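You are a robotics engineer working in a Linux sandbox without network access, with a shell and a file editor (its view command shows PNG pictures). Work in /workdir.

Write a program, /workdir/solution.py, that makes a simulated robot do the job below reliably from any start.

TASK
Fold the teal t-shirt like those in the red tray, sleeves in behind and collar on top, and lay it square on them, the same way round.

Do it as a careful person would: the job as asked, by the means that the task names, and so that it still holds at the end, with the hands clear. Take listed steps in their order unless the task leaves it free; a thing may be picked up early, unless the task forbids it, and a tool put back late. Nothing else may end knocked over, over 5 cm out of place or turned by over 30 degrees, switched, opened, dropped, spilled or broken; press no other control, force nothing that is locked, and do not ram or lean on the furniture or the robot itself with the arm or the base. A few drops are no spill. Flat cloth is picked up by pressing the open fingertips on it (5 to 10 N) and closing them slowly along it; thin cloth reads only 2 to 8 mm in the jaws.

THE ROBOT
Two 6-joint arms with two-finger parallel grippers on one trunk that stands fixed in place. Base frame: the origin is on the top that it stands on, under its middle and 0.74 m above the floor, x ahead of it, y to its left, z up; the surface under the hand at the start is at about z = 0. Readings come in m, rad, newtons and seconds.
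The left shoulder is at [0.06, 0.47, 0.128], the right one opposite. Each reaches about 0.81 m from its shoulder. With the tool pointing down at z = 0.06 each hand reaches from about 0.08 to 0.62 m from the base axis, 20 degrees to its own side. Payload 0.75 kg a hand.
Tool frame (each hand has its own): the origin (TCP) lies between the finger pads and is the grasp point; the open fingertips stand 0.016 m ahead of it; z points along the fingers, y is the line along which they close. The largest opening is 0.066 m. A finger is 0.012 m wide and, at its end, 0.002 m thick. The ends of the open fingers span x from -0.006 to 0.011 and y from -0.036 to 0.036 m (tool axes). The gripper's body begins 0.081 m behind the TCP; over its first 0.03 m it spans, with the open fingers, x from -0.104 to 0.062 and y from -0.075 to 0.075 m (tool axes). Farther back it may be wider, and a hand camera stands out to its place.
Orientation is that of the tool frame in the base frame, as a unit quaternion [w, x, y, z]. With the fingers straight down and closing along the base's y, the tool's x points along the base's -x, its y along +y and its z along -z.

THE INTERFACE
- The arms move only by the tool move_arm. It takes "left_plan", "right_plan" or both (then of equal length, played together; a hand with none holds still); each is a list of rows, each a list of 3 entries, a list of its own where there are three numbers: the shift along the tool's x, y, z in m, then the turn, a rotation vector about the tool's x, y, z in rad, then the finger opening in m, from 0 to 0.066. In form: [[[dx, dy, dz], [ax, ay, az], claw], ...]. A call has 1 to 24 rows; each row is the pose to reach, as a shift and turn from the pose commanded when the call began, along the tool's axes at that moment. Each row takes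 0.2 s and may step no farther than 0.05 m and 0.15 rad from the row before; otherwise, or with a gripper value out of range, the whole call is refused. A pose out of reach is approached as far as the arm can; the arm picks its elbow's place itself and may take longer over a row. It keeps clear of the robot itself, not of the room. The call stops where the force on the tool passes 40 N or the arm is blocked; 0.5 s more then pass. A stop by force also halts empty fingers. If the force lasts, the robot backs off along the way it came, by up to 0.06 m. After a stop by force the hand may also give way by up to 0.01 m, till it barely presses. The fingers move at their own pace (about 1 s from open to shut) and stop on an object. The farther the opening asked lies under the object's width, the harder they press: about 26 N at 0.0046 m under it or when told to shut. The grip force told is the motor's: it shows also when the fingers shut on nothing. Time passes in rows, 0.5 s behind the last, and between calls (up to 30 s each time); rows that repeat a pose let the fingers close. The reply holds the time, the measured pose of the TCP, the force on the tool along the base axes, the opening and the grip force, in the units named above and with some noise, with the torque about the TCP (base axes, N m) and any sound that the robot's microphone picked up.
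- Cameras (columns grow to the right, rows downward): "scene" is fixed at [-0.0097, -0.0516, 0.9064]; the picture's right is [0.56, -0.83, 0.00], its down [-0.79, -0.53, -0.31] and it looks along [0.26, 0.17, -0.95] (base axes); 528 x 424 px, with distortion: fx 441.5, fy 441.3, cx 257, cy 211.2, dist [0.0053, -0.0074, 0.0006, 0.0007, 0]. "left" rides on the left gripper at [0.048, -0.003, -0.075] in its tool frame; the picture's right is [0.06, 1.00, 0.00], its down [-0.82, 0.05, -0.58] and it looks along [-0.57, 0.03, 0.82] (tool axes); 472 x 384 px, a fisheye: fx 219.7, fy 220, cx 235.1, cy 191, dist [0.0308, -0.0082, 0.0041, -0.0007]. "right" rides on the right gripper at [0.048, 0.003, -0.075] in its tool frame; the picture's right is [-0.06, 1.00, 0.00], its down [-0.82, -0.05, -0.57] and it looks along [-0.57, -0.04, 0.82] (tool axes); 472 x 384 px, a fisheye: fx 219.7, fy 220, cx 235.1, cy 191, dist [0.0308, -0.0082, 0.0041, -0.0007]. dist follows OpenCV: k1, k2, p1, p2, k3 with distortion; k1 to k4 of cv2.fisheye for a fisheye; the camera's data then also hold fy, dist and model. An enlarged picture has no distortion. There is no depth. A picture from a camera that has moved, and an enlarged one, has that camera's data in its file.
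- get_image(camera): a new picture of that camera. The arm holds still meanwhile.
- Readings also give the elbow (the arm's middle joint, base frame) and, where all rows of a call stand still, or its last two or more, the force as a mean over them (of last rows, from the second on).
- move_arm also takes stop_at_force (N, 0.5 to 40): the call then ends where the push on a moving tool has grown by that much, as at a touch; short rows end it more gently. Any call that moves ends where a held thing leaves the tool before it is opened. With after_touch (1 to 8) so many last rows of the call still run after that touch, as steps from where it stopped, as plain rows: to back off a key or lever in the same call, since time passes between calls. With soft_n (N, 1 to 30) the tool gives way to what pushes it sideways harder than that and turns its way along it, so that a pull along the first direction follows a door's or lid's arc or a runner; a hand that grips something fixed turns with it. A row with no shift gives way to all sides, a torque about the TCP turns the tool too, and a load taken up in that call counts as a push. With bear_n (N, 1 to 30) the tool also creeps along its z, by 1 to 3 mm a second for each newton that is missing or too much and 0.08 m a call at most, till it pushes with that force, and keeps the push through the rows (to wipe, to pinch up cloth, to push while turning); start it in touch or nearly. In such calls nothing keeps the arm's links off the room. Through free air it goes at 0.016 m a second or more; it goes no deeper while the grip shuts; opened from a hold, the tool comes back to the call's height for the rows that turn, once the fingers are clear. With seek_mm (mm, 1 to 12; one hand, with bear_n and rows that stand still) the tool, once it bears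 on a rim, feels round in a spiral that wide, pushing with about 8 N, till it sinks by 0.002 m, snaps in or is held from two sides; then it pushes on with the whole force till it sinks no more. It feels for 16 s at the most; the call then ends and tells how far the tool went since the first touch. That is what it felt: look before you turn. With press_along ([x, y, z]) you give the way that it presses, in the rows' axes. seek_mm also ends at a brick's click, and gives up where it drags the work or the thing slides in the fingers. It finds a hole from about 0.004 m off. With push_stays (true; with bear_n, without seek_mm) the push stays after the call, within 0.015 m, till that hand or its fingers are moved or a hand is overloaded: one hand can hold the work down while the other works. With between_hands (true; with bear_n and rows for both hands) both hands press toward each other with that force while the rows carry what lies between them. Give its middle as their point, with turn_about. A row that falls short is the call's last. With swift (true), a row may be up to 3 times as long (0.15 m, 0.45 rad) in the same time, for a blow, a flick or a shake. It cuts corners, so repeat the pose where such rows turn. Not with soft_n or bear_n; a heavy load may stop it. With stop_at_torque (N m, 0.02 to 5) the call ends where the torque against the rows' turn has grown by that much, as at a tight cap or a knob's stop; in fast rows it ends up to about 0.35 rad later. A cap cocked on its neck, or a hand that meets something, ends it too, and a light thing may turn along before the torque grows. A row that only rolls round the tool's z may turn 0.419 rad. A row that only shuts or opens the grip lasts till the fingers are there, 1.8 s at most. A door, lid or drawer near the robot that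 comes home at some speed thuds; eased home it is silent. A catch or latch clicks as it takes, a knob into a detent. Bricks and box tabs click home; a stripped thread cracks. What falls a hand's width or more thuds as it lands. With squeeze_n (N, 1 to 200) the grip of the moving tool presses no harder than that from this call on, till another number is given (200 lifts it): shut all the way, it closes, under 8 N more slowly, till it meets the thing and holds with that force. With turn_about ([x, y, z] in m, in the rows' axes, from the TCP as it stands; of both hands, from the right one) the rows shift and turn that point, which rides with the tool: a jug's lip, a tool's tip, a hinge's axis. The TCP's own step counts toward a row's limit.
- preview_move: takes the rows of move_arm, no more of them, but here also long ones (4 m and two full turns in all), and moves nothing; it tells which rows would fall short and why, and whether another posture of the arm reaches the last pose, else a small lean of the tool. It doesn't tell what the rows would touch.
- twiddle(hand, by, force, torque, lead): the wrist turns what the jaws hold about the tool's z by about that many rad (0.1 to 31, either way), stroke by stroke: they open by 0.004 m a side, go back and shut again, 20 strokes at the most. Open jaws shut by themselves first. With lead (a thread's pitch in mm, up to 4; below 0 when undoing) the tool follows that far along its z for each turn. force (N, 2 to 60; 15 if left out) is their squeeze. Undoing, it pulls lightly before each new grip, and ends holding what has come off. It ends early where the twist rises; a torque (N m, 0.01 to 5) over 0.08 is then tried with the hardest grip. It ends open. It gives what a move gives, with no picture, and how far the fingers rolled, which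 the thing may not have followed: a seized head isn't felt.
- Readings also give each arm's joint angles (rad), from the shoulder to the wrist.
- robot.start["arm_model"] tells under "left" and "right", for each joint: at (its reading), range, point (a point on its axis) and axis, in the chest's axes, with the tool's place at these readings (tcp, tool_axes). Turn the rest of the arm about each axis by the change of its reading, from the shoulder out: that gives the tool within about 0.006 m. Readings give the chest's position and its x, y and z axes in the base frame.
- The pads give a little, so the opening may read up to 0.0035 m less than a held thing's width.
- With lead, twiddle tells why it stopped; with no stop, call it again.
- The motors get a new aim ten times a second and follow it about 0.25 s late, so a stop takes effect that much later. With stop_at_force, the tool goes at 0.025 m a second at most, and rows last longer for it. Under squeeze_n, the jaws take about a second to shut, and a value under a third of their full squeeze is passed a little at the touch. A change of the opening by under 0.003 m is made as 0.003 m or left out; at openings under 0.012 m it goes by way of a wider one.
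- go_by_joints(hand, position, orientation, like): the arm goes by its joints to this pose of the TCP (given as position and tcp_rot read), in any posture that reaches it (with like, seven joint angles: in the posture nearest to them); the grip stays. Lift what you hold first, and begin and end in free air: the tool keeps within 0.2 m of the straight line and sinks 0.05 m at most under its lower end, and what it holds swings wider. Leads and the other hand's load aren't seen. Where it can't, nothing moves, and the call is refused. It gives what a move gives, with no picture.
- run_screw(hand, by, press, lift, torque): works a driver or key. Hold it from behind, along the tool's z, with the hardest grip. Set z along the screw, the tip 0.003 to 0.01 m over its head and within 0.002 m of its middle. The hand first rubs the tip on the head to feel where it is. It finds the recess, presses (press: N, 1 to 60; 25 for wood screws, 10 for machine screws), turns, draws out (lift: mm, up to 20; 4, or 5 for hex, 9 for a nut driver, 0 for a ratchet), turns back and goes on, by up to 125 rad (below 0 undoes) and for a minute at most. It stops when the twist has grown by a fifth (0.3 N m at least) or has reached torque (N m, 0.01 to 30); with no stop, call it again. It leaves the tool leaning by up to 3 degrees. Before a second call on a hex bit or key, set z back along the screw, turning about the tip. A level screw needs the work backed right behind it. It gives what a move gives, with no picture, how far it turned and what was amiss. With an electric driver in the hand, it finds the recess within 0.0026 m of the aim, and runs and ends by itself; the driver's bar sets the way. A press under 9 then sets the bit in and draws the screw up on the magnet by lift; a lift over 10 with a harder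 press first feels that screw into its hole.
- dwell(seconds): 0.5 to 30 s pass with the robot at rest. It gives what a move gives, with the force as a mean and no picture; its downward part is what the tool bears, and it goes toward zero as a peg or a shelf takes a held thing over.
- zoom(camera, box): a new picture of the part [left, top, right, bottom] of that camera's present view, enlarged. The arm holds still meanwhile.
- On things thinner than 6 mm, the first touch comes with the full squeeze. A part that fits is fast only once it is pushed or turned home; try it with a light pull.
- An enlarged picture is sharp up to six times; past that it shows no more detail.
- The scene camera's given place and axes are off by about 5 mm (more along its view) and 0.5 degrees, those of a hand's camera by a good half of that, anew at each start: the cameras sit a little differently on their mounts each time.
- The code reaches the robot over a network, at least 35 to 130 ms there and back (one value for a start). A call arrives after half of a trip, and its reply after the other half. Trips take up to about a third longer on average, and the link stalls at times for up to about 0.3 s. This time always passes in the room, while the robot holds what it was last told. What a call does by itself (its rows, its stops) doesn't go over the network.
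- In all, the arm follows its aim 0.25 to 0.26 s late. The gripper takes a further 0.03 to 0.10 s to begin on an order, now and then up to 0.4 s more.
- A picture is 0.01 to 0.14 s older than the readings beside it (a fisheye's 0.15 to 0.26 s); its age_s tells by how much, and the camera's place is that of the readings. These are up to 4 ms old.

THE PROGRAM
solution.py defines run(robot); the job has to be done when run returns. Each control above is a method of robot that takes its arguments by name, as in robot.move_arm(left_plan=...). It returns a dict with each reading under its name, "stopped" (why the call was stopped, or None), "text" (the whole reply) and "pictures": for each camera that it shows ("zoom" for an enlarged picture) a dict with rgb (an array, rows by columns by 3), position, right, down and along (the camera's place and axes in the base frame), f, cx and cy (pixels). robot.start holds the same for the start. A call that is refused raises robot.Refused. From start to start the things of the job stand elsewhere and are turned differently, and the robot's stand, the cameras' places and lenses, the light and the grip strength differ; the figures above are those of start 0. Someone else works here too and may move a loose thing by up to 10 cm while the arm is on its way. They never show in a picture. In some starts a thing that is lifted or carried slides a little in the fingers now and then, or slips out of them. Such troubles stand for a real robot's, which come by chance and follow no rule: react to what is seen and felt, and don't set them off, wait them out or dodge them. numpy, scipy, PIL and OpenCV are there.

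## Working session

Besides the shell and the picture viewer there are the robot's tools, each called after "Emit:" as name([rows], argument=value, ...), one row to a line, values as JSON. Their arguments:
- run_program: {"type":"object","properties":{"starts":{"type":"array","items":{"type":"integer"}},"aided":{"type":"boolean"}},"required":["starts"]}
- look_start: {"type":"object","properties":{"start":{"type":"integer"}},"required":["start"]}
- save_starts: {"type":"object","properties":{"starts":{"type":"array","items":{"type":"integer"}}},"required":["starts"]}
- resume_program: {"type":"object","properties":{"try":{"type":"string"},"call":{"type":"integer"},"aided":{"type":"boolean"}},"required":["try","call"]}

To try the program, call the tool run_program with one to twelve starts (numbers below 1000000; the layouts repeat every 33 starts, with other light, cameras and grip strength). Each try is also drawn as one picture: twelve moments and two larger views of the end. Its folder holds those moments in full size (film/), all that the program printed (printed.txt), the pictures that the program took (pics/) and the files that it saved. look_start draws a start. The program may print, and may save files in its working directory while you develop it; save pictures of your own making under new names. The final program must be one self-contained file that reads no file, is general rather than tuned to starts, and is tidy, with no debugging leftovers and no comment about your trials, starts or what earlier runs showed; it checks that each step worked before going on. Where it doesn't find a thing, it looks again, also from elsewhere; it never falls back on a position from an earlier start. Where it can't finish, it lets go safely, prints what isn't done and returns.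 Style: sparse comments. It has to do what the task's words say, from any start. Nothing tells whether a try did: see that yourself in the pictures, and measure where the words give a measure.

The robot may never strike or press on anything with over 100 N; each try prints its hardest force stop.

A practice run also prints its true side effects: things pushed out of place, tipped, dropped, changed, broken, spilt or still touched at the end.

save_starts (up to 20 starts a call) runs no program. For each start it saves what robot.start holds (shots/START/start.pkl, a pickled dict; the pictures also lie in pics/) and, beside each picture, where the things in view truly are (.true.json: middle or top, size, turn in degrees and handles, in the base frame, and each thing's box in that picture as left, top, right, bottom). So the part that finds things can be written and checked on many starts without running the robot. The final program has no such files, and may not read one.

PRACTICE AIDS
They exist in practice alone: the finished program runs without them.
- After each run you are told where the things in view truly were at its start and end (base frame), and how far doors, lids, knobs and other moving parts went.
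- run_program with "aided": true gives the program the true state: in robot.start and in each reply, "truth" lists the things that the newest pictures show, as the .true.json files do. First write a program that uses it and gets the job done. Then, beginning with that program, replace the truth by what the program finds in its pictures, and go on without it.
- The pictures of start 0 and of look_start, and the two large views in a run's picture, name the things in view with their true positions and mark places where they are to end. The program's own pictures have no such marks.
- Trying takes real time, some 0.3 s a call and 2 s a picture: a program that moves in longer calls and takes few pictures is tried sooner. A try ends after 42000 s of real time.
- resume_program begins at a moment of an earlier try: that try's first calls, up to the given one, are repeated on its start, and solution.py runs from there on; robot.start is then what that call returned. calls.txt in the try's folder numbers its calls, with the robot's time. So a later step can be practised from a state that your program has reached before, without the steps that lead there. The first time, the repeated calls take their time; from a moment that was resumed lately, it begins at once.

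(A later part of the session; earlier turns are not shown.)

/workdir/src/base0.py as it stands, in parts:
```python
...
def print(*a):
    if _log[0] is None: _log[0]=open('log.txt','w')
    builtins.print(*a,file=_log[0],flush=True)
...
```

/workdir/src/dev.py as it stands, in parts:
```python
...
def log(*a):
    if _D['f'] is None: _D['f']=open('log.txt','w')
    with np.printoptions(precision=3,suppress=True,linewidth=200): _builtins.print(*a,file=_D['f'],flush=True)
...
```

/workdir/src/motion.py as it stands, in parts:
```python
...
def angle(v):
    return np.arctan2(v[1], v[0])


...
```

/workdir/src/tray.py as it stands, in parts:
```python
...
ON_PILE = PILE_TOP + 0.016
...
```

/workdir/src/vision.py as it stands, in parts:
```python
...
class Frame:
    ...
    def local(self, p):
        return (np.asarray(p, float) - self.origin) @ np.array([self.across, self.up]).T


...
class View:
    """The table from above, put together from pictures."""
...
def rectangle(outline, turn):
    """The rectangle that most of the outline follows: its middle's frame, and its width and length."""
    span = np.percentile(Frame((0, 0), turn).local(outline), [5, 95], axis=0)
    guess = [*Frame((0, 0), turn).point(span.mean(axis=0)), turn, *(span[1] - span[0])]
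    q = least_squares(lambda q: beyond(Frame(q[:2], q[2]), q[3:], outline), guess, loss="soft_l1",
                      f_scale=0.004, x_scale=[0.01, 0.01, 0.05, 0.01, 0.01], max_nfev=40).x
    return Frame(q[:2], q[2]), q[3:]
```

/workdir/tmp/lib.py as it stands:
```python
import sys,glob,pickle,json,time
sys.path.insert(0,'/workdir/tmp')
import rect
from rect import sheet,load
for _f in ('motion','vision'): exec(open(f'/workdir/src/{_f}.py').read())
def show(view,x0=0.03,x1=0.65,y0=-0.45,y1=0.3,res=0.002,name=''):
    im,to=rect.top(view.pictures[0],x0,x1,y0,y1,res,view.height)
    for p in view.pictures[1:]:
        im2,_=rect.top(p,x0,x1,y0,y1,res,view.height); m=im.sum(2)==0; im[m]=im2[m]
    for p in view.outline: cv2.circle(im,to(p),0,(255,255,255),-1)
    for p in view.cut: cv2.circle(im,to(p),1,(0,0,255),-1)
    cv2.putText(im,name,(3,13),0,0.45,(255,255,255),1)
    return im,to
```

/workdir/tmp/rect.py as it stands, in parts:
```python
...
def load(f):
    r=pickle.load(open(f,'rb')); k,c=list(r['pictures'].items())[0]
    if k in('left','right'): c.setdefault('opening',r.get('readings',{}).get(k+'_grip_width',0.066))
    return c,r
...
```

```bash
cd /workdir; ls tmp/*.py | tr '\n' ' '; ls runs | wc -l; df -h /workdir | tail -1
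```

```text
tmp/a.py tmp/ends.py tmp/fake.py tmp/folded.py tmp/judge.py tmp/lib.py tmp/mont.py tmp/mt.py tmp/park.py tmp/pile.py tmp/pk.py tmp/placed.py tmp/placed2.py tmp/rect.py tmp/seq.py tmp/sh.py tmp/stiff.py tmp/t1.py tmp/t2.py tmp/t3.py tmp/t4.py tmp/t_bot.py tmp/t_bot2.py tmp/t_edge.py tmp/t_flat.py tmp/t_fov.py tmp/t_grip.py tmp/t_insp.py tmp/t_insp2.py tmp/t_len.py tmp/t_miss.py tmp/t_miss2.py tmp/t_pile.py tmp/t_plate.py tmp/t_rim.py tmp/t_rim2.py tmp/t_rim3.py tmp/t_side.py tmp/t_smooth.py tmp/t_start.py tmp/t_steer.py tmp/t_sun.py tmp/t_turn.py 151
/dev/vda        252G  7.9G   74G  10% /
```

```bash
cd /workdir && for d in runs/027_*; do echo "== $d"; grep -E "LOOK folded|INSPECT" $d/log.txt | cut -c1-150; done; ls runs/027_start514; cat tmp/placed2.py | head -40
```

```text
== runs/027_start495
LOOK folded 0.0445 1 bundle [0.235 0.084] -0.8 [0.201 0.224] 0.012 -0.03 0.0065 rumples 1568
  INSPECT [ 0.009 -0.01 ] -2.4 [0.197 0.215] off 0.019 out 0.022 flaps 0.022 rumples 876
  INSPECT [0.319 0.094] 12.0 [0.305 0.26 ] off 0.401 out 0.043 flaps 0.242 rumples 6472
== runs/027_start497
LOOK folded 0.0426 1 bundle [ 0.237 -0.085] -3.7 [0.196 0.217] 0.011 -0.018 0.0048 rumples 104
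  INSPECT [ 0.001 -0.008] -1.6 [0.197 0.212] off 0.017 out 0.01 flaps 0.01 rumples 80
  INSPECT [-0.    -0.008] -1.6 [0.197 0.213] off 0.017 out 0.011 flaps 0.011 rumples 160
== runs/027_start499
LOOK folded 0.0388 1 bundle [ 0.232 -0.09 ] 0.2 [0.172 0.226] 0.013 -0.017 0.0059 rumples 280
  INSPECT [-0.001 -0.008] -0.2 [0.175 0.217] off 0.012 out 0.012 flaps 0.012 rumples 72
  INSPECT [-0.001 -0.008] -0.2 [0.175 0.218] off 0.012 out 0.011 flaps 0.011 rumples 20
== runs/027_start501
LOOK folded 0.0393 1 bundle [ 0.234 -0.088] -4.2 [0.182 0.214] 0.011 -0.014 0.0047 rumples 264
  INSPECT [ 0.001 -0.004] -2.6 [0.192 0.207] off 0.018 out 0.012 flaps 0.012 rumples 64
  INSPECT [ 0.002 -0.005] -2.7 [0.193 0.207] off 0.019 out 0.01 flaps 0.01 rumples 48
== runs/027_start502
LOOK folded 0.0388 1 bundle [0.255 0.081] 1.9 [0.179 0.218] 0.011 -0.017 0.0055 rumples 176
  INSPECT [ 0.004 -0.005] -2.3 [0.172 0.208] off 0.017 out 0.008 flaps 0.008 rumples 316
  INSPECT [ 0.008 -0.003] -0.8 [0.177 0.203] off 0.015 out 0.01 flaps 0.01 rumples 1396
== runs/027_start504
LOOK folded 0.043 1 bundle [ 0.251 -0.066] 1.9 [0.193 0.222] 0.016 -0.017 0.0065 rumples 124
  INSPECT [-0.005  0.002] 1.9 [0.199 0.212] off 0.013 out 0.01 flaps 0.01 rumples 68
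  INSPECT [-0.005  0.002] 1.9 [0.2   0.213] off 0.014 out 0.008 flaps 0.008 rumples 12
== runs/027_start507
LOOK folded 0.0448 1 bundle [ 0.24  -0.106] 3.1 [0.2   0.224] 0.012 -0.019 0.0055 rumples 48
  INSPECT [-0.    -0.008] 2.4 [0.202 0.213] off 0.019 out 0.012 flaps 0.012 rumples 92
  INSPECT [-0.    -0.009] 2.7 [0.202 0.214] off 0.019 out 0.01 flaps 0.01 rumples 84
== runs/027_start510
LOOK folded 0.0435 1 bundle [0.265 0.057] -1.5 [0.204 0.214] 0.009 -0.022 0.0055 rumples 1104
  INSPECT [ 0.005 -0.006] 0.4 [0.197 0.206] off 0.016 out 0.006 flaps 0.006 rumples 12
  INSPECT [ 0.008 -0.002] -0.1 [0.2   0.204] off 0.013 out 0.008 flaps 0.008 rumples 384
== runs/027_start512
LOOK folded 0.0428 1 bundle [ 0.249 -0.098] -2.9 [0.189 0.227] 0.012 -0.017 0.0058 rumples 204
  INSPECT [ 0.007 -0.007] 2.1 [0.194 0.222] off 0.013 out 0.01 flaps 0.01 rumples 16
  INSPECT [ 0.006 -0.005] 2.6 [0.194 0.222] off 0.014 out 0.01 flaps 0.01 rumples 4
== runs/027_start514
LOOK folded 0.046 1 bundle [ 0.217 -0.129] -7.7 [0.21 0.22] 0.007 -0.024 0.0048 rumples 204
  INSPECT [-0.002 -0.004] -6.9 [0.212 0.212] off 0.025 out 0.008 flaps 0.008 rumples 300
== runs/027_start519
LOOK folded 0.0419 1 bundle [ 0.258 -0.083] 1.1 [0.196 0.213] 0.011 -0.015 0.0039 rumples 12
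  INSPECT [-0.002 -0.01 ] 2.8 [0.202 0.207] off 0.024 out 0.01 flaps 0.014 rumples 112
  INSPECT [-0.    -0.009] 2.5 [0.202 0.21 ] off 0.022 out 0.01 flaps 0.014 rumples 32
== runs/027_start526
LOOK folded 0.0469 1 bundle [ 0.265 -0.127] 1.0 [0.207 0.227] 0.008 -0.016 0.004 rumples 0
  INSPECT [ 0.003 -0.009] -2.0 [0.212 0.221] off 0.018 out 0.011 flaps 0.011 rumples 4
  INSPECT [ 0.002 -0.009] -1.5 [0.211 0.219] off 0.016 out 0.011 flaps 0.011 rumples 4
calls.txt
film
film.png
log.txt
pics
printed.txt
r001_scene.pkl
r002_left.pkl
r003_left.pkl
r004_left.pkl
r005_scene.pkl
r006_left.pkl
r007_scene.pkl
r008_Vs.pkl
r009_left.pkl
r010_right.pkl
r011_scene.pkl
r012_Vs.pkl
r013_left.pkl
r014_right.pkl
r015_scene.pkl
r016_Vs.pkl
r017_left.pkl
r018_right.pkl
r019_scene.pkl
r020_Vs.pkl
r021_left.pkl
r022_right.pkl
r023_scene.pkl
r024_Vs.pkl
r025_left.pkl
r026_right.pkl
r027_scene.pkl
r028_Vs.pkl
r029_left.pkl
r030_right.pkl
r031_scene.pkl
r032_Vf.pkl
r033_left.pkl
r034_right.pkl
r035_scene.pkl
r036_Vf.pkl
r037_left.pkl
r038_right.pkl
r039_scene.pkl
r040_scene.pkl
r041_Vfolded.pkl
r042_scene.pkl
r043_left.pkl
r044_left.pkl
r045_left.pkl
r046_scene.pkl
r047_left.pkl
r048_scene.pkl
r049_Vbundle.pkl
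r050_left.pkl
r051_right.pkl
r052_scene.pkl
r053_scene.pkl
r054_scene.pkl
r055_left.pkl
r056_end.pkl
r057_Zend.pkl
r058_left.pkl
r059_left.pkl
r060_scene.pkl
r061_left.pkl
r062_left.pkl
r063_left.pkl
r064_scene.pkl
r065_left.pkl
r066_left.pkl
r067_left.pkl
r068_scene.pkl
r069_left.pkl
r070_left.pkl
r071_left.pkl
r072_scene.pkl
r073_left.pkl
r074_left.pkl
r075_left.pkl
r076_scene.pkl
r077_left.pkl
r078_left.pkl
r079_left.pkl
r080_scene.pkl
r081_left.pkl
r082_left.pkl
r083_left.pkl
r084_scene.pkl
r085_left.pkl
r086_left.pkl
r087_left.pkl
r088_scene.pkl
r089_left.pkl
r090_left.pkl
r091_left.pkl
r092_scene.pkl
r093_left.pkl
r094_left.pkl
r095_left.pkl
r096_scene.pkl
r097_left.pkl
r098_left.pkl
r099_left.pkl
r100_scene.pkl
r101_left.pkl
r102_left.pkl
r103_left.pkl
r104_scene.pkl
r105_left.pkl
r106_left.pkl
r107_left.pkl
r108_scene.pkl
r109_left.pkl
r110_left.pkl
r111_left.pkl
r112_scene.pkl
r113_left.pkl
r114_end.pkl
r115_Zend.pkl
solution.py
# after each placement: the rim-fitted hand picture and the scene zoom, in the pile's frame
exec(open('/workdir/tmp/lib.py').read()); log=lambda *a:None
exec(open('/workdir/src/tray.py').read()); import re
def pic(d,l):
    c,_=load(glob.glob(f"{d}/r{int(re.search(r'pic([0-9]+)',l)[1]):03d}_*.pkl")[0]); c=dict(c); c.pop('masks',None); return c
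ims=[]
def draw(c,pile,name):
    st=np.arange(-.16,.16,.00125); P=np.stack(np.meshgrid(-st,st),-1)
    im=np.dstack([project(c,c['rgb'][...,k],pile.point(P*[-1,1]),.058) for k in (2,1,0)]).astype(np.uint8).copy()
    to=lambda p:tuple(np.round((np.asarray(p)+.16)/.00125).astype(int).tolist())
    cv2.rectangle(im,to((-.0945,-.1145)),to((.0945,.1145)),(255,255,255),1); cv2.rectangle(im,to((-.1195,-.1395)),to((.1195,.1395)),(0,255,255),1)
    cv2.putText(im,name,(3,13),0,.45,(255,255,255),1); ims.append(im)
for pat in sys.argv[1:]:
  for d in sorted(glob.glob('/workdir/runs/'+pat)):
    L=[l.rstrip() for l in open(d+'/log.txt') if 'TEXT' not in l]
    for i,l in enumerate(L):
        if 'INSPECT' in l and any('steer' in x for x in L[max(i-26,0):i]):
            hand=pic(d,[x for x in L[:i] if re.match(r'  pic.* (left|right)$',x)][-1]); sc=pic(d,[x for x in L[:i] if re.match(r'  pic.* scene$',x)][-1])
            tr,p,share=fit_tray([hand,sc]); tr=Frame(tr.origin,np.pi+wrap(tr.turn,np.pi))
            s=[float(x) for x in re.findall(r'-?\d+\.\d*',[x for x in L[:i] if x.startswith('  seat')][-1])]; seat=Frame(s[:2],np.radians(s[2]))
            draw(p,seated(seat,tr),d[-3:]+' hand')
            z=[x for x in L[i:i+8] if 'Zend' in x]
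            draw(pic(d,z[0]) if z else sc,seated(seat,tray_in(sc,tr)),d[-3:]+' scene')
sheet(ims,6,'/workdir/tmp/v.png')
```

```bash
cd /workdir && grep -E "^  (tray|low)" runs/027_start514/log.txt | cut -c1-60 | awk 'NR<=60'; cat runs/027_start514/printed.txt; grep -E "^  (tray|low)" runs/027_start507/log.txt | cut -c1-60 | head -50
```

```text
  tray [0.366 0.285] 10.6 [ 0.707  0.758 -2.027  0.253  0.44
  low [0.08  0.147] [0.366 0.35 ] -0.25 37 0.003480157284855
  tray [0.37 0.33] -10.5 [ 0.314  0.932 -2.084  0.272  0.355
  tray [0.371 0.33 ] -10.5 [ 0.365  0.898 -2.099  0.29   0.3
  low [0.08  0.144] [0.36  0.147] 0.25 38 0.0006615477006441
  tray [0.37  0.141] 177.9 [ 0.95   0.617 -2.218  0.447  0.6
  tray [0.372 0.141] 178.0 [ 0.934  0.367 -2.263  0.3    0.3
  low [0.08  0.145] [0.366 0.285] 0.29 41 0.0025586735938243
  tray [0.382 0.261] 6.3 [ 0.725  0.857 -2.17   0.267  0.296
  low [0.08  0.146] [0.366 0.285] 0.1 38 0.00238657784657635
  tray [0.384 0.267] 4.6 [ 0.764  0.474 -2.125 -0.147  0.076
  low [0.08  0.149] [0.366 0.285] 0.14 38 0.0062400379381382
  tray [0.385 0.267] 4.1 [ 0.847  0.518 -2.102 -0.187  0.099
  low [0.08  0.149] [0.366 0.285] 0.15 39 0.0059665160206877
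  tray [0.385 0.268] 4.0 [ 0.784  0.473 -2.343 -0.199  0.084
  low [0.08  0.149] [0.366 0.285] 0.15 40 0.0063261863022287
  tray [0.382 0.27 ] 4.7 [ 0.808  0.536 -2.285 -0.176  0.124
  low [0.08  0.148] [0.366 0.285] 0.14 38 0.0062712317906888
  tray [0.383 0.269] 4.0 [ 0.789  0.47  -2.217 -0.16   0.119
  low [0.08  0.149] [0.366 0.285] 0.15 39 0.0060364715012808
  tray [0.383 0.269] 4.1 [ 0.844  0.514 -2.337 -0.206  0.119
  low [0.08  0.148] [0.366 0.285] 0.15 40 0.0060656813869100
  tray [0.38  0.266] 4.2 [ 0.572  0.755 -2.25   0.232  0.331
  low [0.08  0.146] [0.366 0.285] 0.15 39 0.0024117407408062
  tray [0.384 0.266] 3.6 [ 0.768  0.493 -2.276 -0.224  0.091
  low [0.08  0.149] [0.366 0.285] 0.16 38 0.0075615402707131
  tray [0.384 0.266] 3.0 [ 0.789  0.602 -2.178 -0.197  0.044
  low [0.08  0.148] [0.366 0.285] 0.18 39 0.0050674110597943
  tray [0.383 0.267] 4.0 [ 0.798  0.521 -2.353 -0.175  0.058
  low [0.08  0.148] [0.366 0.285] 0.15 39 0.0062039575740601
  tray [0.382 0.267] 3.8 [ 0.81   0.549 -2.178 -0.146  0.108
  low [0.08  0.148] [0.366 0.285] 0.16 38 0.0050129148827856
  tray [0.385 0.265] 3.5 [ 0.743  0.494 -2.302 -0.19   0.063
  low [0.08  0.149] [0.366 0.285] 0.16 40 0.0062227855859095
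  tray [0.378 0.267] 4.3 [ 0.576  0.808 -2.217  0.265  0.278
Not done: the tray could not be slid into place
  tray [0.408 0.23 ] 2.8 [ 0.736 -0.615  0.228 -1.53  -0.259
  low [0.08  0.148] [0.38 0.35] -0.07 35 0.00128907227161367
  tray [0.409 0.229] 2.5 [ 0.814 -0.771  0.267 -1.766 -0.43 
  low [-0.08   0.152] [0.38 0.35] -0.06 40 0.006996853457493
  tray [0.373 0.288] 175.4 [ 0.442 -0.483  0.149 -0.845 -0.0
  low [0.08  0.149] [0.38 0.35] 0.11 34 0.002364430848451920
  tray [0.381 0.339] 175.7 [ 0.888 -0.564  0.158 -1.251 -0.4
  tray [0.38  0.338] 175.7 [ 0.717 -0.639  0.08  -1.143 -0.3
  low [0.08  0.151] [0.36  0.171] 0.1 37 0.00594724615424663
  tray [0.355 0.177] 179.1 [ 0.733 -0.94   0.208 -1.437 -0.3
  tray [0.353 0.178] -0.7 [ 0.83  -0.738  0.274 -0.967 -0.37
  low [0.08  0.149] [0.408 0.23 ] 0.08 35 0.0052829930313670
  tray [0.351 0.177] 179.0 [ 0.928 -0.684  0.3   -0.924 -0.4
  low [-0.08   0.152] [0.408 0.23 ] 0.09 39 0.00711087635363
  tray [0.39  0.217] 178.4 [ 0.782 -0.68   0.123 -0.86  -0.4
  low [-0.08   0.152] [0.408 0.23 ] 0.1 39 0.007365838531632
  tray [0.389 0.216] 178.9 [ 0.878 -0.568  0.309 -1.133 -0.3
  low [0.08 0.15] [0.408 0.23 ] 0.09 36 0.004492908572209256
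  tray [0.381 0.208] 178.9 [ 0.6    0.006  0.328 -0.381  0.0
  low [-0.08   0.148] [0.408 0.23 ] 0.09 40 0.00012984532980
  tray [0.378 0.207] 180.5 [ 0.582 -0.079  0.419 -0.317 -0.0
  low [0.08  0.146] [0.408 0.23 ] 0.06 32 -0.001022662070370
  tray [0.378 0.204] -0.0 [ 0.547 -0.301  0.329 -0.375  0.05
  low [-0.08   0.149] [0.408 0.23 ] 0.07 39 0.00343890476769
  tray [0.384 0.222] 178.0 [ 0.786 -0.018  0.465 -0.427  0.0
  low [-0.08   0.148] [0.408 0.23 ] 0.11 38 0.00170005553144
  tray [0.393 0.22 ] 179.0 [ 0.953 -0.632  0.302 -1.136 -0.5
```

```bash
cd /workdir && python3 -c "
import json
T=json.load(open('shots/0/pics/000_scene.true.json'))
for t in T['things']: print(json.dumps(t)[:900]); print()
"; cat tmp/judge.py | head -30; ls runs/027_start514/film
```

```text
{"name": "teal t-shirt", "centre": [0.205, 0.037, 0.032], "corners": [[0.254, -0.08, 0.008], [0.304, -0.006, 0.002], [0.133, 0.136, 0.003], [0.104, 0.087, 0.004]], "top_z": 0.111, "own_corners": [[0.126, 0.032, 0.001], [0.198, 0.041, 0.001], [0.255, -0.061, 0.001], [0.149, 0.114, 0.001]], "lies_open": 0.21, "neck": [0.289, 0.015, 0.005], "box": [224, 196, 342, 280]}

{"name": "folded yellow t-shirt", "centre": [0.162, -0.238, 0.035], "size": [0.189, 0.229, 0.021], "yaw": -97.0, "tilt": 0, "foot_top_z": [0.025, 0.046], "box": [324, 267, 435, 406]}

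{"name": "folded white t-shirt", "centre": [0.161, -0.24, 0.014], "size": [0.189, 0.229, 0.021], "yaw": -99.0, "tilt": 0, "foot_top_z": [0.002, 0.026], "box": [318, 269, 387, 405]}

{"name": "red linen tray", "centre": [0.16, -0.234, 0.007], "size": [0.245, 0.29, 0.013], "yaw": -98.0, "tilt": 0, "foot_top_z": [0.0, 0.013], "box": [293, 241, 446, 431]}

# final state in the true pile frame, from the zoomed scene picture calibrated on the tray rim
exec(open('/workdir/tmp/lib.py').read()); log=lambda *a:None
exec(open('/workdir/src/tray.py').read())
ims=[]
for run in sys.argv[1].split(','):
  for d in sorted(glob.glob(f'/workdir/runs/{run}'),key=lambda d:(d.split('_')[0],int(d.split('start')[-1]))):
    fs=sorted(glob.glob(d+'/r*_Zend.pkl'))
    for f in (fs if len(sys.argv)>2 else fs[-1:]):
        c,r=load(f); c=dict(c); c.pop('masks',None)
        T=load(sorted(g for g in glob.glob(d+'/r*_end.pkl') if g<f)[-1])[1].get('truth') or r.get('truth')
        tr=[t for t in T if 'tray' in t['name']][0]; te=[t for t in T if 'teal' in t['name']][0]; ye=([t for t in T if 'yellow' in t['name']]+[None])[0]
        fr=Frame(tr['centre'][:2],np.radians(tr['yaw']+90)); rim=rim_points(c)
        q=least_squares(lambda q:beyond(Frame(q[:2],q[2]),TRAY-CELL,rim),[*fr.origin,fr.turn],loss='soft_l1',f_scale=.002,x_scale=[.01,.01,.05]).x; seen=Frame(q[:2],q[2])
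        st=np.arange(-.17,.17,.001); P=np.stack(np.meshgrid(st,st),-1)
        im=np.dstack([project(c,c['rgb'][...,k],seen.point(P),.06) for k in (2,1,0)]).astype(np.uint8).copy()
        m=ndimage.binary_fill_holes(largest(opened(signs(c,seen.point(P),.06)>.05,3))); o=P[m&grown(~m,3)]
        if ye: pile=Frame(fr.local(ye['centre'][:2])[::-1]*[1,1],0); off=fr.local(ye['centre'][:2]); ty=np.radians(ye['yaw']-tr['yaw'])
        else: off=np.array([-.003,.003]); ty=0.02
        R=np.array([[np.cos(ty),-np.sin(ty)],[np.sin(ty),np.cos(ty)]]); L=(o-off)@R.T
        lo,hi=L.min(0),L.max(0); (cx,cy),(w,l),a=cv2.minAreaRect(o.astype(np.float32))
        core,size=rectangle(o[:,::-1],0); out=beyond(core,size,o[:,::-1]).max()
        to=lambda p:tuple(np.round((np.asarray(p)+.17)/.001).astype(int).tolist())
        cv2.polylines(im,[np.array([to(off+np.array(s)*[.0945,.1145]@R) for s in([1,1],[1,-1],[-1,-1],[-1,1])])],True,(255,255,255),1)
        cv2.polylines(im,[np.array([to(core.point(np.array(s)*size/2)[::-1]) for s in([1,1],[1,-1],[-1,-1],[-1,1])])],True,(255,0,0),1)
        im=cv2.resize(im,None,fx=1.25,fy=1.25); cv2.putText(im,d.split('/')[-1],(3,13),0,.45,(255,255,255),1); ims.append(im)
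        print(d.split('/')[-1],'edges(mm out) L,R,fold,collar',np.round(1000*np.array([-lo[0]-.0945,hi[0]-.0945,-lo[1]-.1145,hi[1]-.1145])).astype(int),'minrect',np.round(1000*np.sort([w,l])).astype(int),'core',np.round(1000*size).astype(int),'turn',round(np.degrees(core.turn-ty)),'out',round(1000*out),'fill',round(m.sum()*1e-6/(w*l),2),'top',te['top_z'],'centre',np.round(1000*(fr.local(te['centre'][:2])-off)).astype(int),'neck',np.round(1000*(fr.local(te['neck'][:2])-off)).astype(int),'yellow',np.round(1000*off).astype(int))
sheet(ims,3 if len(ims)<7 else 4,'/workdir/tmp/v.png')
00_0s.png
01_40s.png
02_66s.png
03_107s.png
04_163s.png
05_223s.png
06_274s.png
07_307s.png
08_372s.png
09_438s.png
10_487s.png
11_525s.png
```

```bash
cd /workdir && cat > tmp/t_true.py <<'E'
exec(open('/workdir/tmp/lib.py').read()); log=lambda *a:None
exec(open('/workdir/src/tray.py').read())
for f in sorted(glob.glob('/workdir/runs/0[12]*/r*_Vfolded.pkl')+glob.glob('/workdir/runs/0[12]*/r*_end.pkl')):
    c,r=load(f); T=r.get('truth')
    if not T: continue
    te=[t for t in T if 'teal' in t['name']]
    if not te: continue
    te=te[0]; c=dict(c); c.pop('masks',None); top='end' in f[-10:]
    if top and te['centre'][2]<.04: continue
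    v=View(c,ON_PILE if top else .012)
    if len(v.cut)>8: continue
    K=np.array(te['corners'])[:,:2]; n=np.array(te['neck'][:2])-te['centre'][:2]
    b,size=rectangle(v.outline,angle(n)); L=b.local(K); E=b.local(v.outline)
    w=np.sort(L[:,0]); l=np.sort(L[:,1])
    print(f[14:-4][:26].ljust(26),'fit',size.round(3),'ext',np.ptp(E,axis=0).round(3),'corners mean w,l',round(w[2:].mean()-w[:2].mean(),3),round(l[2:].mean()-l[:2].mean(),3),'max',round(np.ptp(w),3),round(np.ptp(l),3),'z',np.array(te['corners'])[:,2],'open',te.get('lies_open'))
E
python3 tmp/t_true.py | tail -50
```

```text
016_start167/r058_end      fit [0.217 0.198] ext [0.248 0.247] corners mean w,l 0.205 0.202 max 0.227 0.224 z [0.058 0.046 0.002 0.055] open 0.33
016_start179/r041_Vfolded  fit [0.184 0.206] ext [0.193 0.217] corners mean w,l 0.179 0.195 max 0.186 0.198 z [0.009 0.006 0.026 0.011] open 0.26
016_start179/r058_end      fit [0.186 0.206] ext [0.193 0.214] corners mean w,l 0.183 0.192 max 0.187 0.196 z [0.053 0.058 0.046 0.055] open 0.27
016_start182/r077_end      fit [0.206 0.214] ext [0.244 0.237] corners mean w,l 0.193 0.191 max 0.224 0.218 z [0.053 0.052 0.007 0.053] open 0.3
016_start194/r041_Vfolded  fit [0.196 0.2  ] ext [0.211 0.215] corners mean w,l 0.201 0.193 max 0.203 0.197 z [0.013 0.031 0.002 0.01 ] open 0.29
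017_start207/r039_Vfolded  fit [0.189 0.225] ext [0.23 0.27] corners mean w,l 0.144 0.169 max 0.221 0.264 z [0.027 0.009 0.004 0.021] open 0.29
017_start207/r058_end      fit [0.179 0.255] ext [0.214 0.283] corners mean w,l 0.131 0.24 max 0.18 0.28 z [0.031 0.055 0.053 0.054] open 0.3
017_start215/r039_Vfolded  fit [0.198 0.234] ext [0.206 0.255] corners mean w,l 0.155 0.235 max 0.202 0.25 z [0.015 0.016 0.012 0.025] open 0.31
017_start215/r059_end      fit [0.195 0.24 ] ext [0.22 0.26] corners mean w,l 0.162 0.242 max 0.192 0.248 z [0.057 0.034 0.045 0.05 ] open 0.32
018_start233/r035_Vfolded  fit [0.195 0.217] ext [0.207 0.233] corners mean w,l 0.19 0.198 max 0.195 0.204 z [0.021 0.022 0.016 0.018] open 0.29
018_start233/r051_end      fit [0.198 0.214] ext [0.214 0.235] corners mean w,l 0.199 0.189 max 0.216 0.2 z [0.046 0.056 0.054 0.06 ] open 0.3
018_start237/r035_Vfolded  fit [0.185 0.218] ext [0.206 0.23 ] corners mean w,l 0.168 0.205 max 0.209 0.209 z [0.019 0.02  0.016 0.012] open 0.28
018_start237/r051_end      fit [0.18  0.219] ext [0.198 0.234] corners mean w,l 0.163 0.214 max 0.196 0.228 z [0.061 0.055 0.059 0.056] open 0.27
018_start240/r035_Vfolded  fit [0.197 0.231] ext [0.213 0.242] corners mean w,l 0.182 0.207 max 0.193 0.215 z [0.015 0.016 0.018 0.028] open 0.3
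018_start240/r053_end      fit [0.208 0.234] ext [0.233 0.25 ] corners mean w,l 0.2 0.195 max 0.224 0.208 z [0.051 0.04  0.058 0.05 ] open 0.32
018_start245/r035_Vfolded  fit [0.19  0.229] ext [0.195 0.246] corners mean w,l 0.185 0.216 max 0.187 0.22 z [0.019 0.005 0.002 0.021] open 0.3
018_start245/r054_end      fit [0.189 0.233] ext [0.197 0.247] corners mean w,l 0.187 0.214 max 0.196 0.227 z [0.062 0.052 0.027 0.06 ] open 0.3
018_start248/r035_Vfolded  fit [0.184 0.236] ext [0.197 0.252] corners mean w,l 0.188 0.216 max 0.194 0.219 z [0.015 0.005 0.006 0.027] open 0.3
018_start248/r051_end      fit [0.193 0.245] ext [0.204 0.262] corners mean w,l 0.201 0.214 max 0.205 0.221 z [0.058 0.044 0.03  0.065] open 0.32
018_start260/r035_Vfolded  fit [0.208 0.221] ext [0.213 0.24 ] corners mean w,l 0.207 0.208 max 0.209 0.217 z [0.005 0.013 0.009 0.013] open 0.33
018_start260/r051_end      fit [0.202 0.223] ext [0.217 0.239] corners mean w,l 0.208 0.201 max 0.217 0.215 z [0.068 0.061 0.021 0.046] open 0.32
019_start265/r043_Vfolded  fit [0.196 0.223] ext [0.209 0.237] corners mean w,l 0.17 0.212 max 0.194 0.218 z [0.025 0.028 0.017 0.01 ] open 0.3
019_start267/r040_Vfolded  fit [0.2  0.22] ext [0.206 0.237] corners mean w,l 0.204 0.203 max 0.21 0.211 z [0.018 0.007 0.01  0.018] open 0.31
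019_start269/r045_Vfolded  fit [0.189 0.213] ext [0.204 0.229] corners mean w,l 0.166 0.207 max 0.194 0.214 z [0.022 0.025 0.016 0.027] open 0.29
019_start269/r062_end      fit [0.186 0.215] ext [0.197 0.229] corners mean w,l 0.175 0.207 max 0.189 0.218 z [0.063 0.054 0.054 0.056] open 0.29
019_start283/r040_Vfolded  fit [0.189 0.215] ext [0.201 0.233] corners mean w,l 0.179 0.207 max 0.195 0.213 z [0.012 0.015 0.022 0.023] open 0.28
019_start292/r035_Vfolded  fit [0.19  0.222] ext [0.202 0.24 ] corners mean w,l 0.187 0.21 max 0.195 0.211 z [0.009 0.005 0.01  0.013] open 0.29
019_start292/r052_end      fit [0.188 0.226] ext [0.198 0.242] corners mean w,l 0.193 0.203 max 0.201 0.207 z [0.062 0.053 0.037 0.062] open 0.3
020_start304/r066_Vfolded  fit [0.189 0.221] ext [0.198 0.234] corners mean w,l 0.173 0.208 max 0.188 0.215 z [0.025 0.026 0.02  0.019] open 0.28
020_start304/r173_Vfolded  fit [0.193 0.216] ext [0.212 0.23 ] corners mean w,l 0.181 0.202 max 0.206 0.21 z [0.031 0.018 0.022 0.029] open 0.29
020_start304/r190_end      fit [0.19  0.215] ext [0.196 0.235] corners mean w,l 0.196 0.189 max 0.2 0.199 z [0.045 0.06  0.053 0.067] open 0.28
020_start304/r204_end      fit [0.194 0.202] ext [0.202 0.222] corners mean w,l 0.196 0.19 max 0.203 0.201 z [0.051 0.063 0.044 0.059] open 0.29
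020_start305/r128_end      fit [0.216 0.212] ext [0.233 0.227] corners mean w,l 0.198 0.194 max 0.21 0.195 z [0.059 0.06  0.045 0.058] open 0.32
020_start305/r136_end      fit [0.218 0.216] ext [0.233 0.231] corners mean w,l 0.199 0.194 max 0.21 0.194 z [0.056 0.053 0.046 0.058] open 0.32
020_start309/r035_Vfolded  fit [0.209 0.226] ext [0.22  0.241] corners mean w,l 0.193 0.204 max 0.206 0.209 z [0.013 0.023 0.015 0.029] open 0.31
020_start312/r095_Vfolded  fit [0.191 0.221] ext [0.203 0.233] corners mean w,l 0.184 0.203 max 0.199 0.207 z [0.027 0.007 0.022 0.02 ] open 0.29
021_start330/r052_Vfolded  fit [0.194 0.213] ext [0.212 0.233] corners mean w,l 0.185 0.194 max 0.201 0.2 z [0.015 0.022 0.009 0.005] open 0.29
021_start330/r066_end      fit [0.189 0.211] ext [0.199 0.225] corners mean w,l 0.188 0.188 max 0.19 0.191 z [0.059 0.056 0.048 0.064] open 0.28
021_start332/r054_Vfolded  fit [0.192 0.211] ext [0.202 0.226] corners mean w,l 0.178 0.193 max 0.195 0.197 z [0.022 0.002 0.022 0.019] open 0.28
021_start332/r068_end      fit [0.193 0.209] ext [0.21 0.22] corners mean w,l 0.185 0.187 max 0.196 0.201 z [0.056 0.059 0.056 0.057] open 0.28
021_start337/r052_Vfolded  fit [0.191 0.217] ext [0.204 0.235] corners mean w,l 0.186 0.204 max 0.203 0.217 z [0.026 0.019 0.008 0.015] open 0.29
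021_start337/r066_end      fit [0.185 0.213] ext [0.194 0.225] corners mean w,l 0.178 0.201 max 0.191 0.208 z [0.071 0.063 0.062 0.051] open 0.28
021_start338/r027_Vfolded  fit [0.197 0.221] ext [0.215 0.232] corners mean w,l 0.182 0.207 max 0.207 0.213 z [0.007 0.024 0.016 0.024] open 0.3
021_start338/r041_end      fit [0.191 0.219] ext [0.204 0.231] corners mean w,l 0.184 0.192 max 0.188 0.201 z [0.067 0.065 0.053 0.048] open 0.29
021_start342/r028_Vfolded  fit [0.203 0.212] ext [0.208 0.224] corners mean w,l 0.194 0.186 max 0.204 0.204 z [0.021 0.012 0.022 0.006] open 0.3
021_start342/r070_Vfolded  fit [0.194 0.214] ext [0.206 0.232] corners mean w,l 0.173 0.205 max 0.208 0.206 z [0.032 0.029 0.015 0.014] open 0.29
021_start342/r084_end      fit [0.192 0.218] ext [0.203 0.229] corners mean w,l 0.188 0.2 max 0.198 0.201 z [0.064 0.073 0.064 0.052] open 0.3
021_start345/r049_Vfolded  fit [0.187 0.219] ext [0.205 0.234] corners mean w,l 0.182 0.208 max 0.199 0.21 z [0.016 0.008 0.015 0.007] open 0.29
021_start345/r064_end      fit [0.179 0.227] ext [0.188 0.239] corners mean w,l 0.175 0.212 max 0.179 0.22 z [0.058 0.056 0.05  0.045] open 0.29
021_start345/r078_end      fit [0.198 0.207] ext [0.205 0.22 ] corners mean w,l 0.188 0.204 max 0.201 0.207 z [0.057 0.036 0.041 0.056] open 0.29
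```

```bash
cd /workdir && for d in runs/026_* runs/027_*; do python3 - $d <<'E'
import sys,re
L=[l.rstrip() for l in open(sys.argv[1]+'/log.txt') if 'TEXT' not in l]
for i,l in enumerate(L):
    if l.startswith('LOOK folded'):
        e=[x for x in L[:i] if x.startswith('  edges')][-2:]
        a,b=[[float(x) for x in re.findall(r'-?\d+\.\d*',x)] for x in e]
        s=re.findall(r'\[([^\]]*)\]',l)[1]
        print(sys.argv[1][5:].replace('start',''),'strip',' '.join(f'{1000*(x+y):.0f}' for x,y in zip(a,b)),'| bundle',s, '| misses',sum('MISSED' in x for x in L[:i]))
E
done
```

```text
026_462 strip 187 189 195 209 213 209 203 | bundle 0.212 0.224 | misses 0
026_463 strip 180 185 197 207 195 205 204 | bundle 0.207 0.222 | misses 0
026_463 strip 187 191 197 197 195 195 193 | bundle 0.202 0.229 | misses 1
026_465 strip 173 175 185 202 196 197 195 | bundle 0.203 0.214 | misses 0
026_467 strip 183 187 193 190 177 179 185 | bundle 0.19 0.22 | misses 1
026_469 strip 183 184 191 203 196 195 190 | bundle 0.201 0.217 | misses 0
026_469 strip 181 184 195 193 195 197 192 | bundle 0.197 0.221 | misses 0
026_470 strip 179 183 191 199 188 191 189 | bundle 0.198 0.225 | misses 1
026_472 strip 180 184 194 196 189 190 188 | bundle 0.195 0.218 | misses 0
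026_475 strip 185 189 191 190 188 190 183 | bundle 0.193 0.218 | misses 3
026_477 strip 181 183 193 209 203 202 189 | bundle 0.203 0.218 | misses 0
026_478 strip 185 185 196 206 194 186 181 | bundle 0.206 0.224 | misses 0
026_482 strip 186 185 191 200 195 197 194 | bundle 0.199 0.224 | misses 0
026_490 strip 183 189 196 195 186 179 173 | bundle 0.192 0.225 | misses 0
027_495 strip 169 171 177 197 197 191 179 | bundle 0.201 0.224 | misses 0
027_497 strip 178 183 190 199 193 189 180 | bundle 0.196 0.217 | misses 0
027_499 strip 167 171 175 175 172 167 163 | bundle 0.172 0.226 | misses 0
027_501 strip 169 168 173 185 189 179 173 | bundle 0.182 0.214 | misses 0
027_502 strip 167 170 178 183 181 177 164 | bundle 0.179 0.218 | misses 0
027_504 strip 171 173 187 198 191 192 182 | bundle 0.193 0.222 | misses 0
027_507 strip 175 175 182 197 191 187 175 | bundle 0.2   0.224 | misses 0
027_510 strip 163 169 175 194 189 185 177 | bundle 0.204 0.214 | misses 0
027_512 strip 177 181 187 193 189 187 179 | bundle 0.189 0.227 | misses 0
027_514 strip 172 170 176 186 189 185 167 | bundle 0.21 0.22 | misses 2
027_519 strip 173 175 179 191 185 191 174 | bundle 0.196 0.213 | misses 0
027_526 strip 175 183 191 205 205 197 191 | bundle 0.207 0.227 | misses 3
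```

```bash
cd /workdir && head -c 1500 runs/027_start497/calls.txt; echo; ls runs/027_start497/pics | head -8; ls runs/027_start497/pics | wc -l; cat runs/027_start497/pics/$(ls runs/027_start497/pics | grep json | sed -n 6p) | head -c 900; echo; cat tmp/lib.py
```

```text
1 2.2 s move_arm
2 3.0 s go_by_joints
3 3.9 s go_by_joints
4 4.0 s get_image
5 5.7 s move_arm
6 5.8 s get_image
7 8.1 s move_arm
8 8.9 s go_by_joints
9 9.0 s get_image
10 13.0 s move_arm
11 13.1 s get_image
12 13.2 s get_image
13 14.5 s move_arm
14 17.4 s move_arm
15 22.3 s move_arm
16 23.1 s move_arm
17 24.1 s move_arm
18 24.9 s move_arm
19 25.7 s move_arm
20 26.6 s move_arm
21 27.6 s move_arm
22 29.0 s move_arm
23 31.9 s move_arm
24 33.1 s move_arm
25 34.2 s move_arm
26 37.0 s move_arm
27 37.8 s go_by_joints
28 38.6 s go_by_joints
29 38.7 s get_image
30 41.9 s move_arm
31 42.1 s get_image
32 42.2 s get_image
33 43.4 s move_arm
34 46.0 s move_arm
35 51.4 s move_arm
36 53.6 s move_arm
37 54.9 s move_arm
38 55.9 s move_arm
39 58.9 s move_arm
40 59.7 s go_by_joints
41 60.5 s go_by_joints
42 60.6 s get_image
43 64.5 s move_arm
44 64.6 s get_image
45 64.7 s get_image
46 65.9 s move_arm
47 68.2 s move_arm
48 72.4 s move_arm
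49 73.3 s move_arm
50 74.1 s move_arm
51 74.9 s move_arm
52 77.8 s move_arm
53 79.0 s move_arm
54 80.0 s move_arm
55 82.8 s move_arm
56 83.7 s go_by_joints
57 84.5 s go_by_joints
58 84.6 s get_image
59 87.6 s move_arm
60 87.7 s get_image
61 87.9 s get_image
62 89.1 s move_arm
63 91.6 s move_arm
64 97.2 s move_arm
65 99.6 s move_arm
66 101.0 s move_arm
67 102.0 s move_arm
68 105.1 s move_arm
69 105.9 s go_by_joints
70 106.7 s go_by_joints
71 106.8 s get_image
72 109.7 s move_arm
73 109.8 s get_image
74 113.1 s move_arm
75 113.9 s go_by_joints
76 116.7 s move_arm
000_left.json
000_left.png
000_right.json
000_right.png
000_scene.json
000_scene.png
004_scene.json
004_scene.png
108
{"position": [0.0642, -0.1137, 0.8454], "right": [0.3548, -0.9349, 0.0], "down": [-0.8859, -0.3362, -0.3197], "along": [0.2989, 0.1134, -0.9475], "f": 579.2, "cx": 257.0, "cy": 211.2, "fy": 579.0, "dist": [0.0053, -0.0074, 0.0006, 0.0007, 0], "model": "radial", "age_s": 0.117}
import sys,glob,pickle,json,time
sys.path.insert(0,'/workdir/tmp')
import rect
from rect import sheet,load
for _f in ('motion','vision'): exec(open(f'/workdir/src/{_f}.py').read())
def show(view,x0=0.03,x1=0.65,y0=-0.45,y1=0.3,res=0.002,name=''):
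    im,to=rect.top(view.pictures[0],x0,x1,y0,y1,res,view.height)
    for p in view.pictures[1:]:
        im2,_=rect.top(p,x0,x1,y0,y1,res,view.height); m=im.sum(2)==0; im[m]=im2[m]
    for p in view.outline: cv2.circle(im,to(p),0,(255,255,255),-1)
    for p in view.cut: cv2.circle(im,to(p),1,(0,0,255),-1)
    cv2.putText(im,name,(3,13),0,0.45,(255,255,255),1)
    return im,to
```

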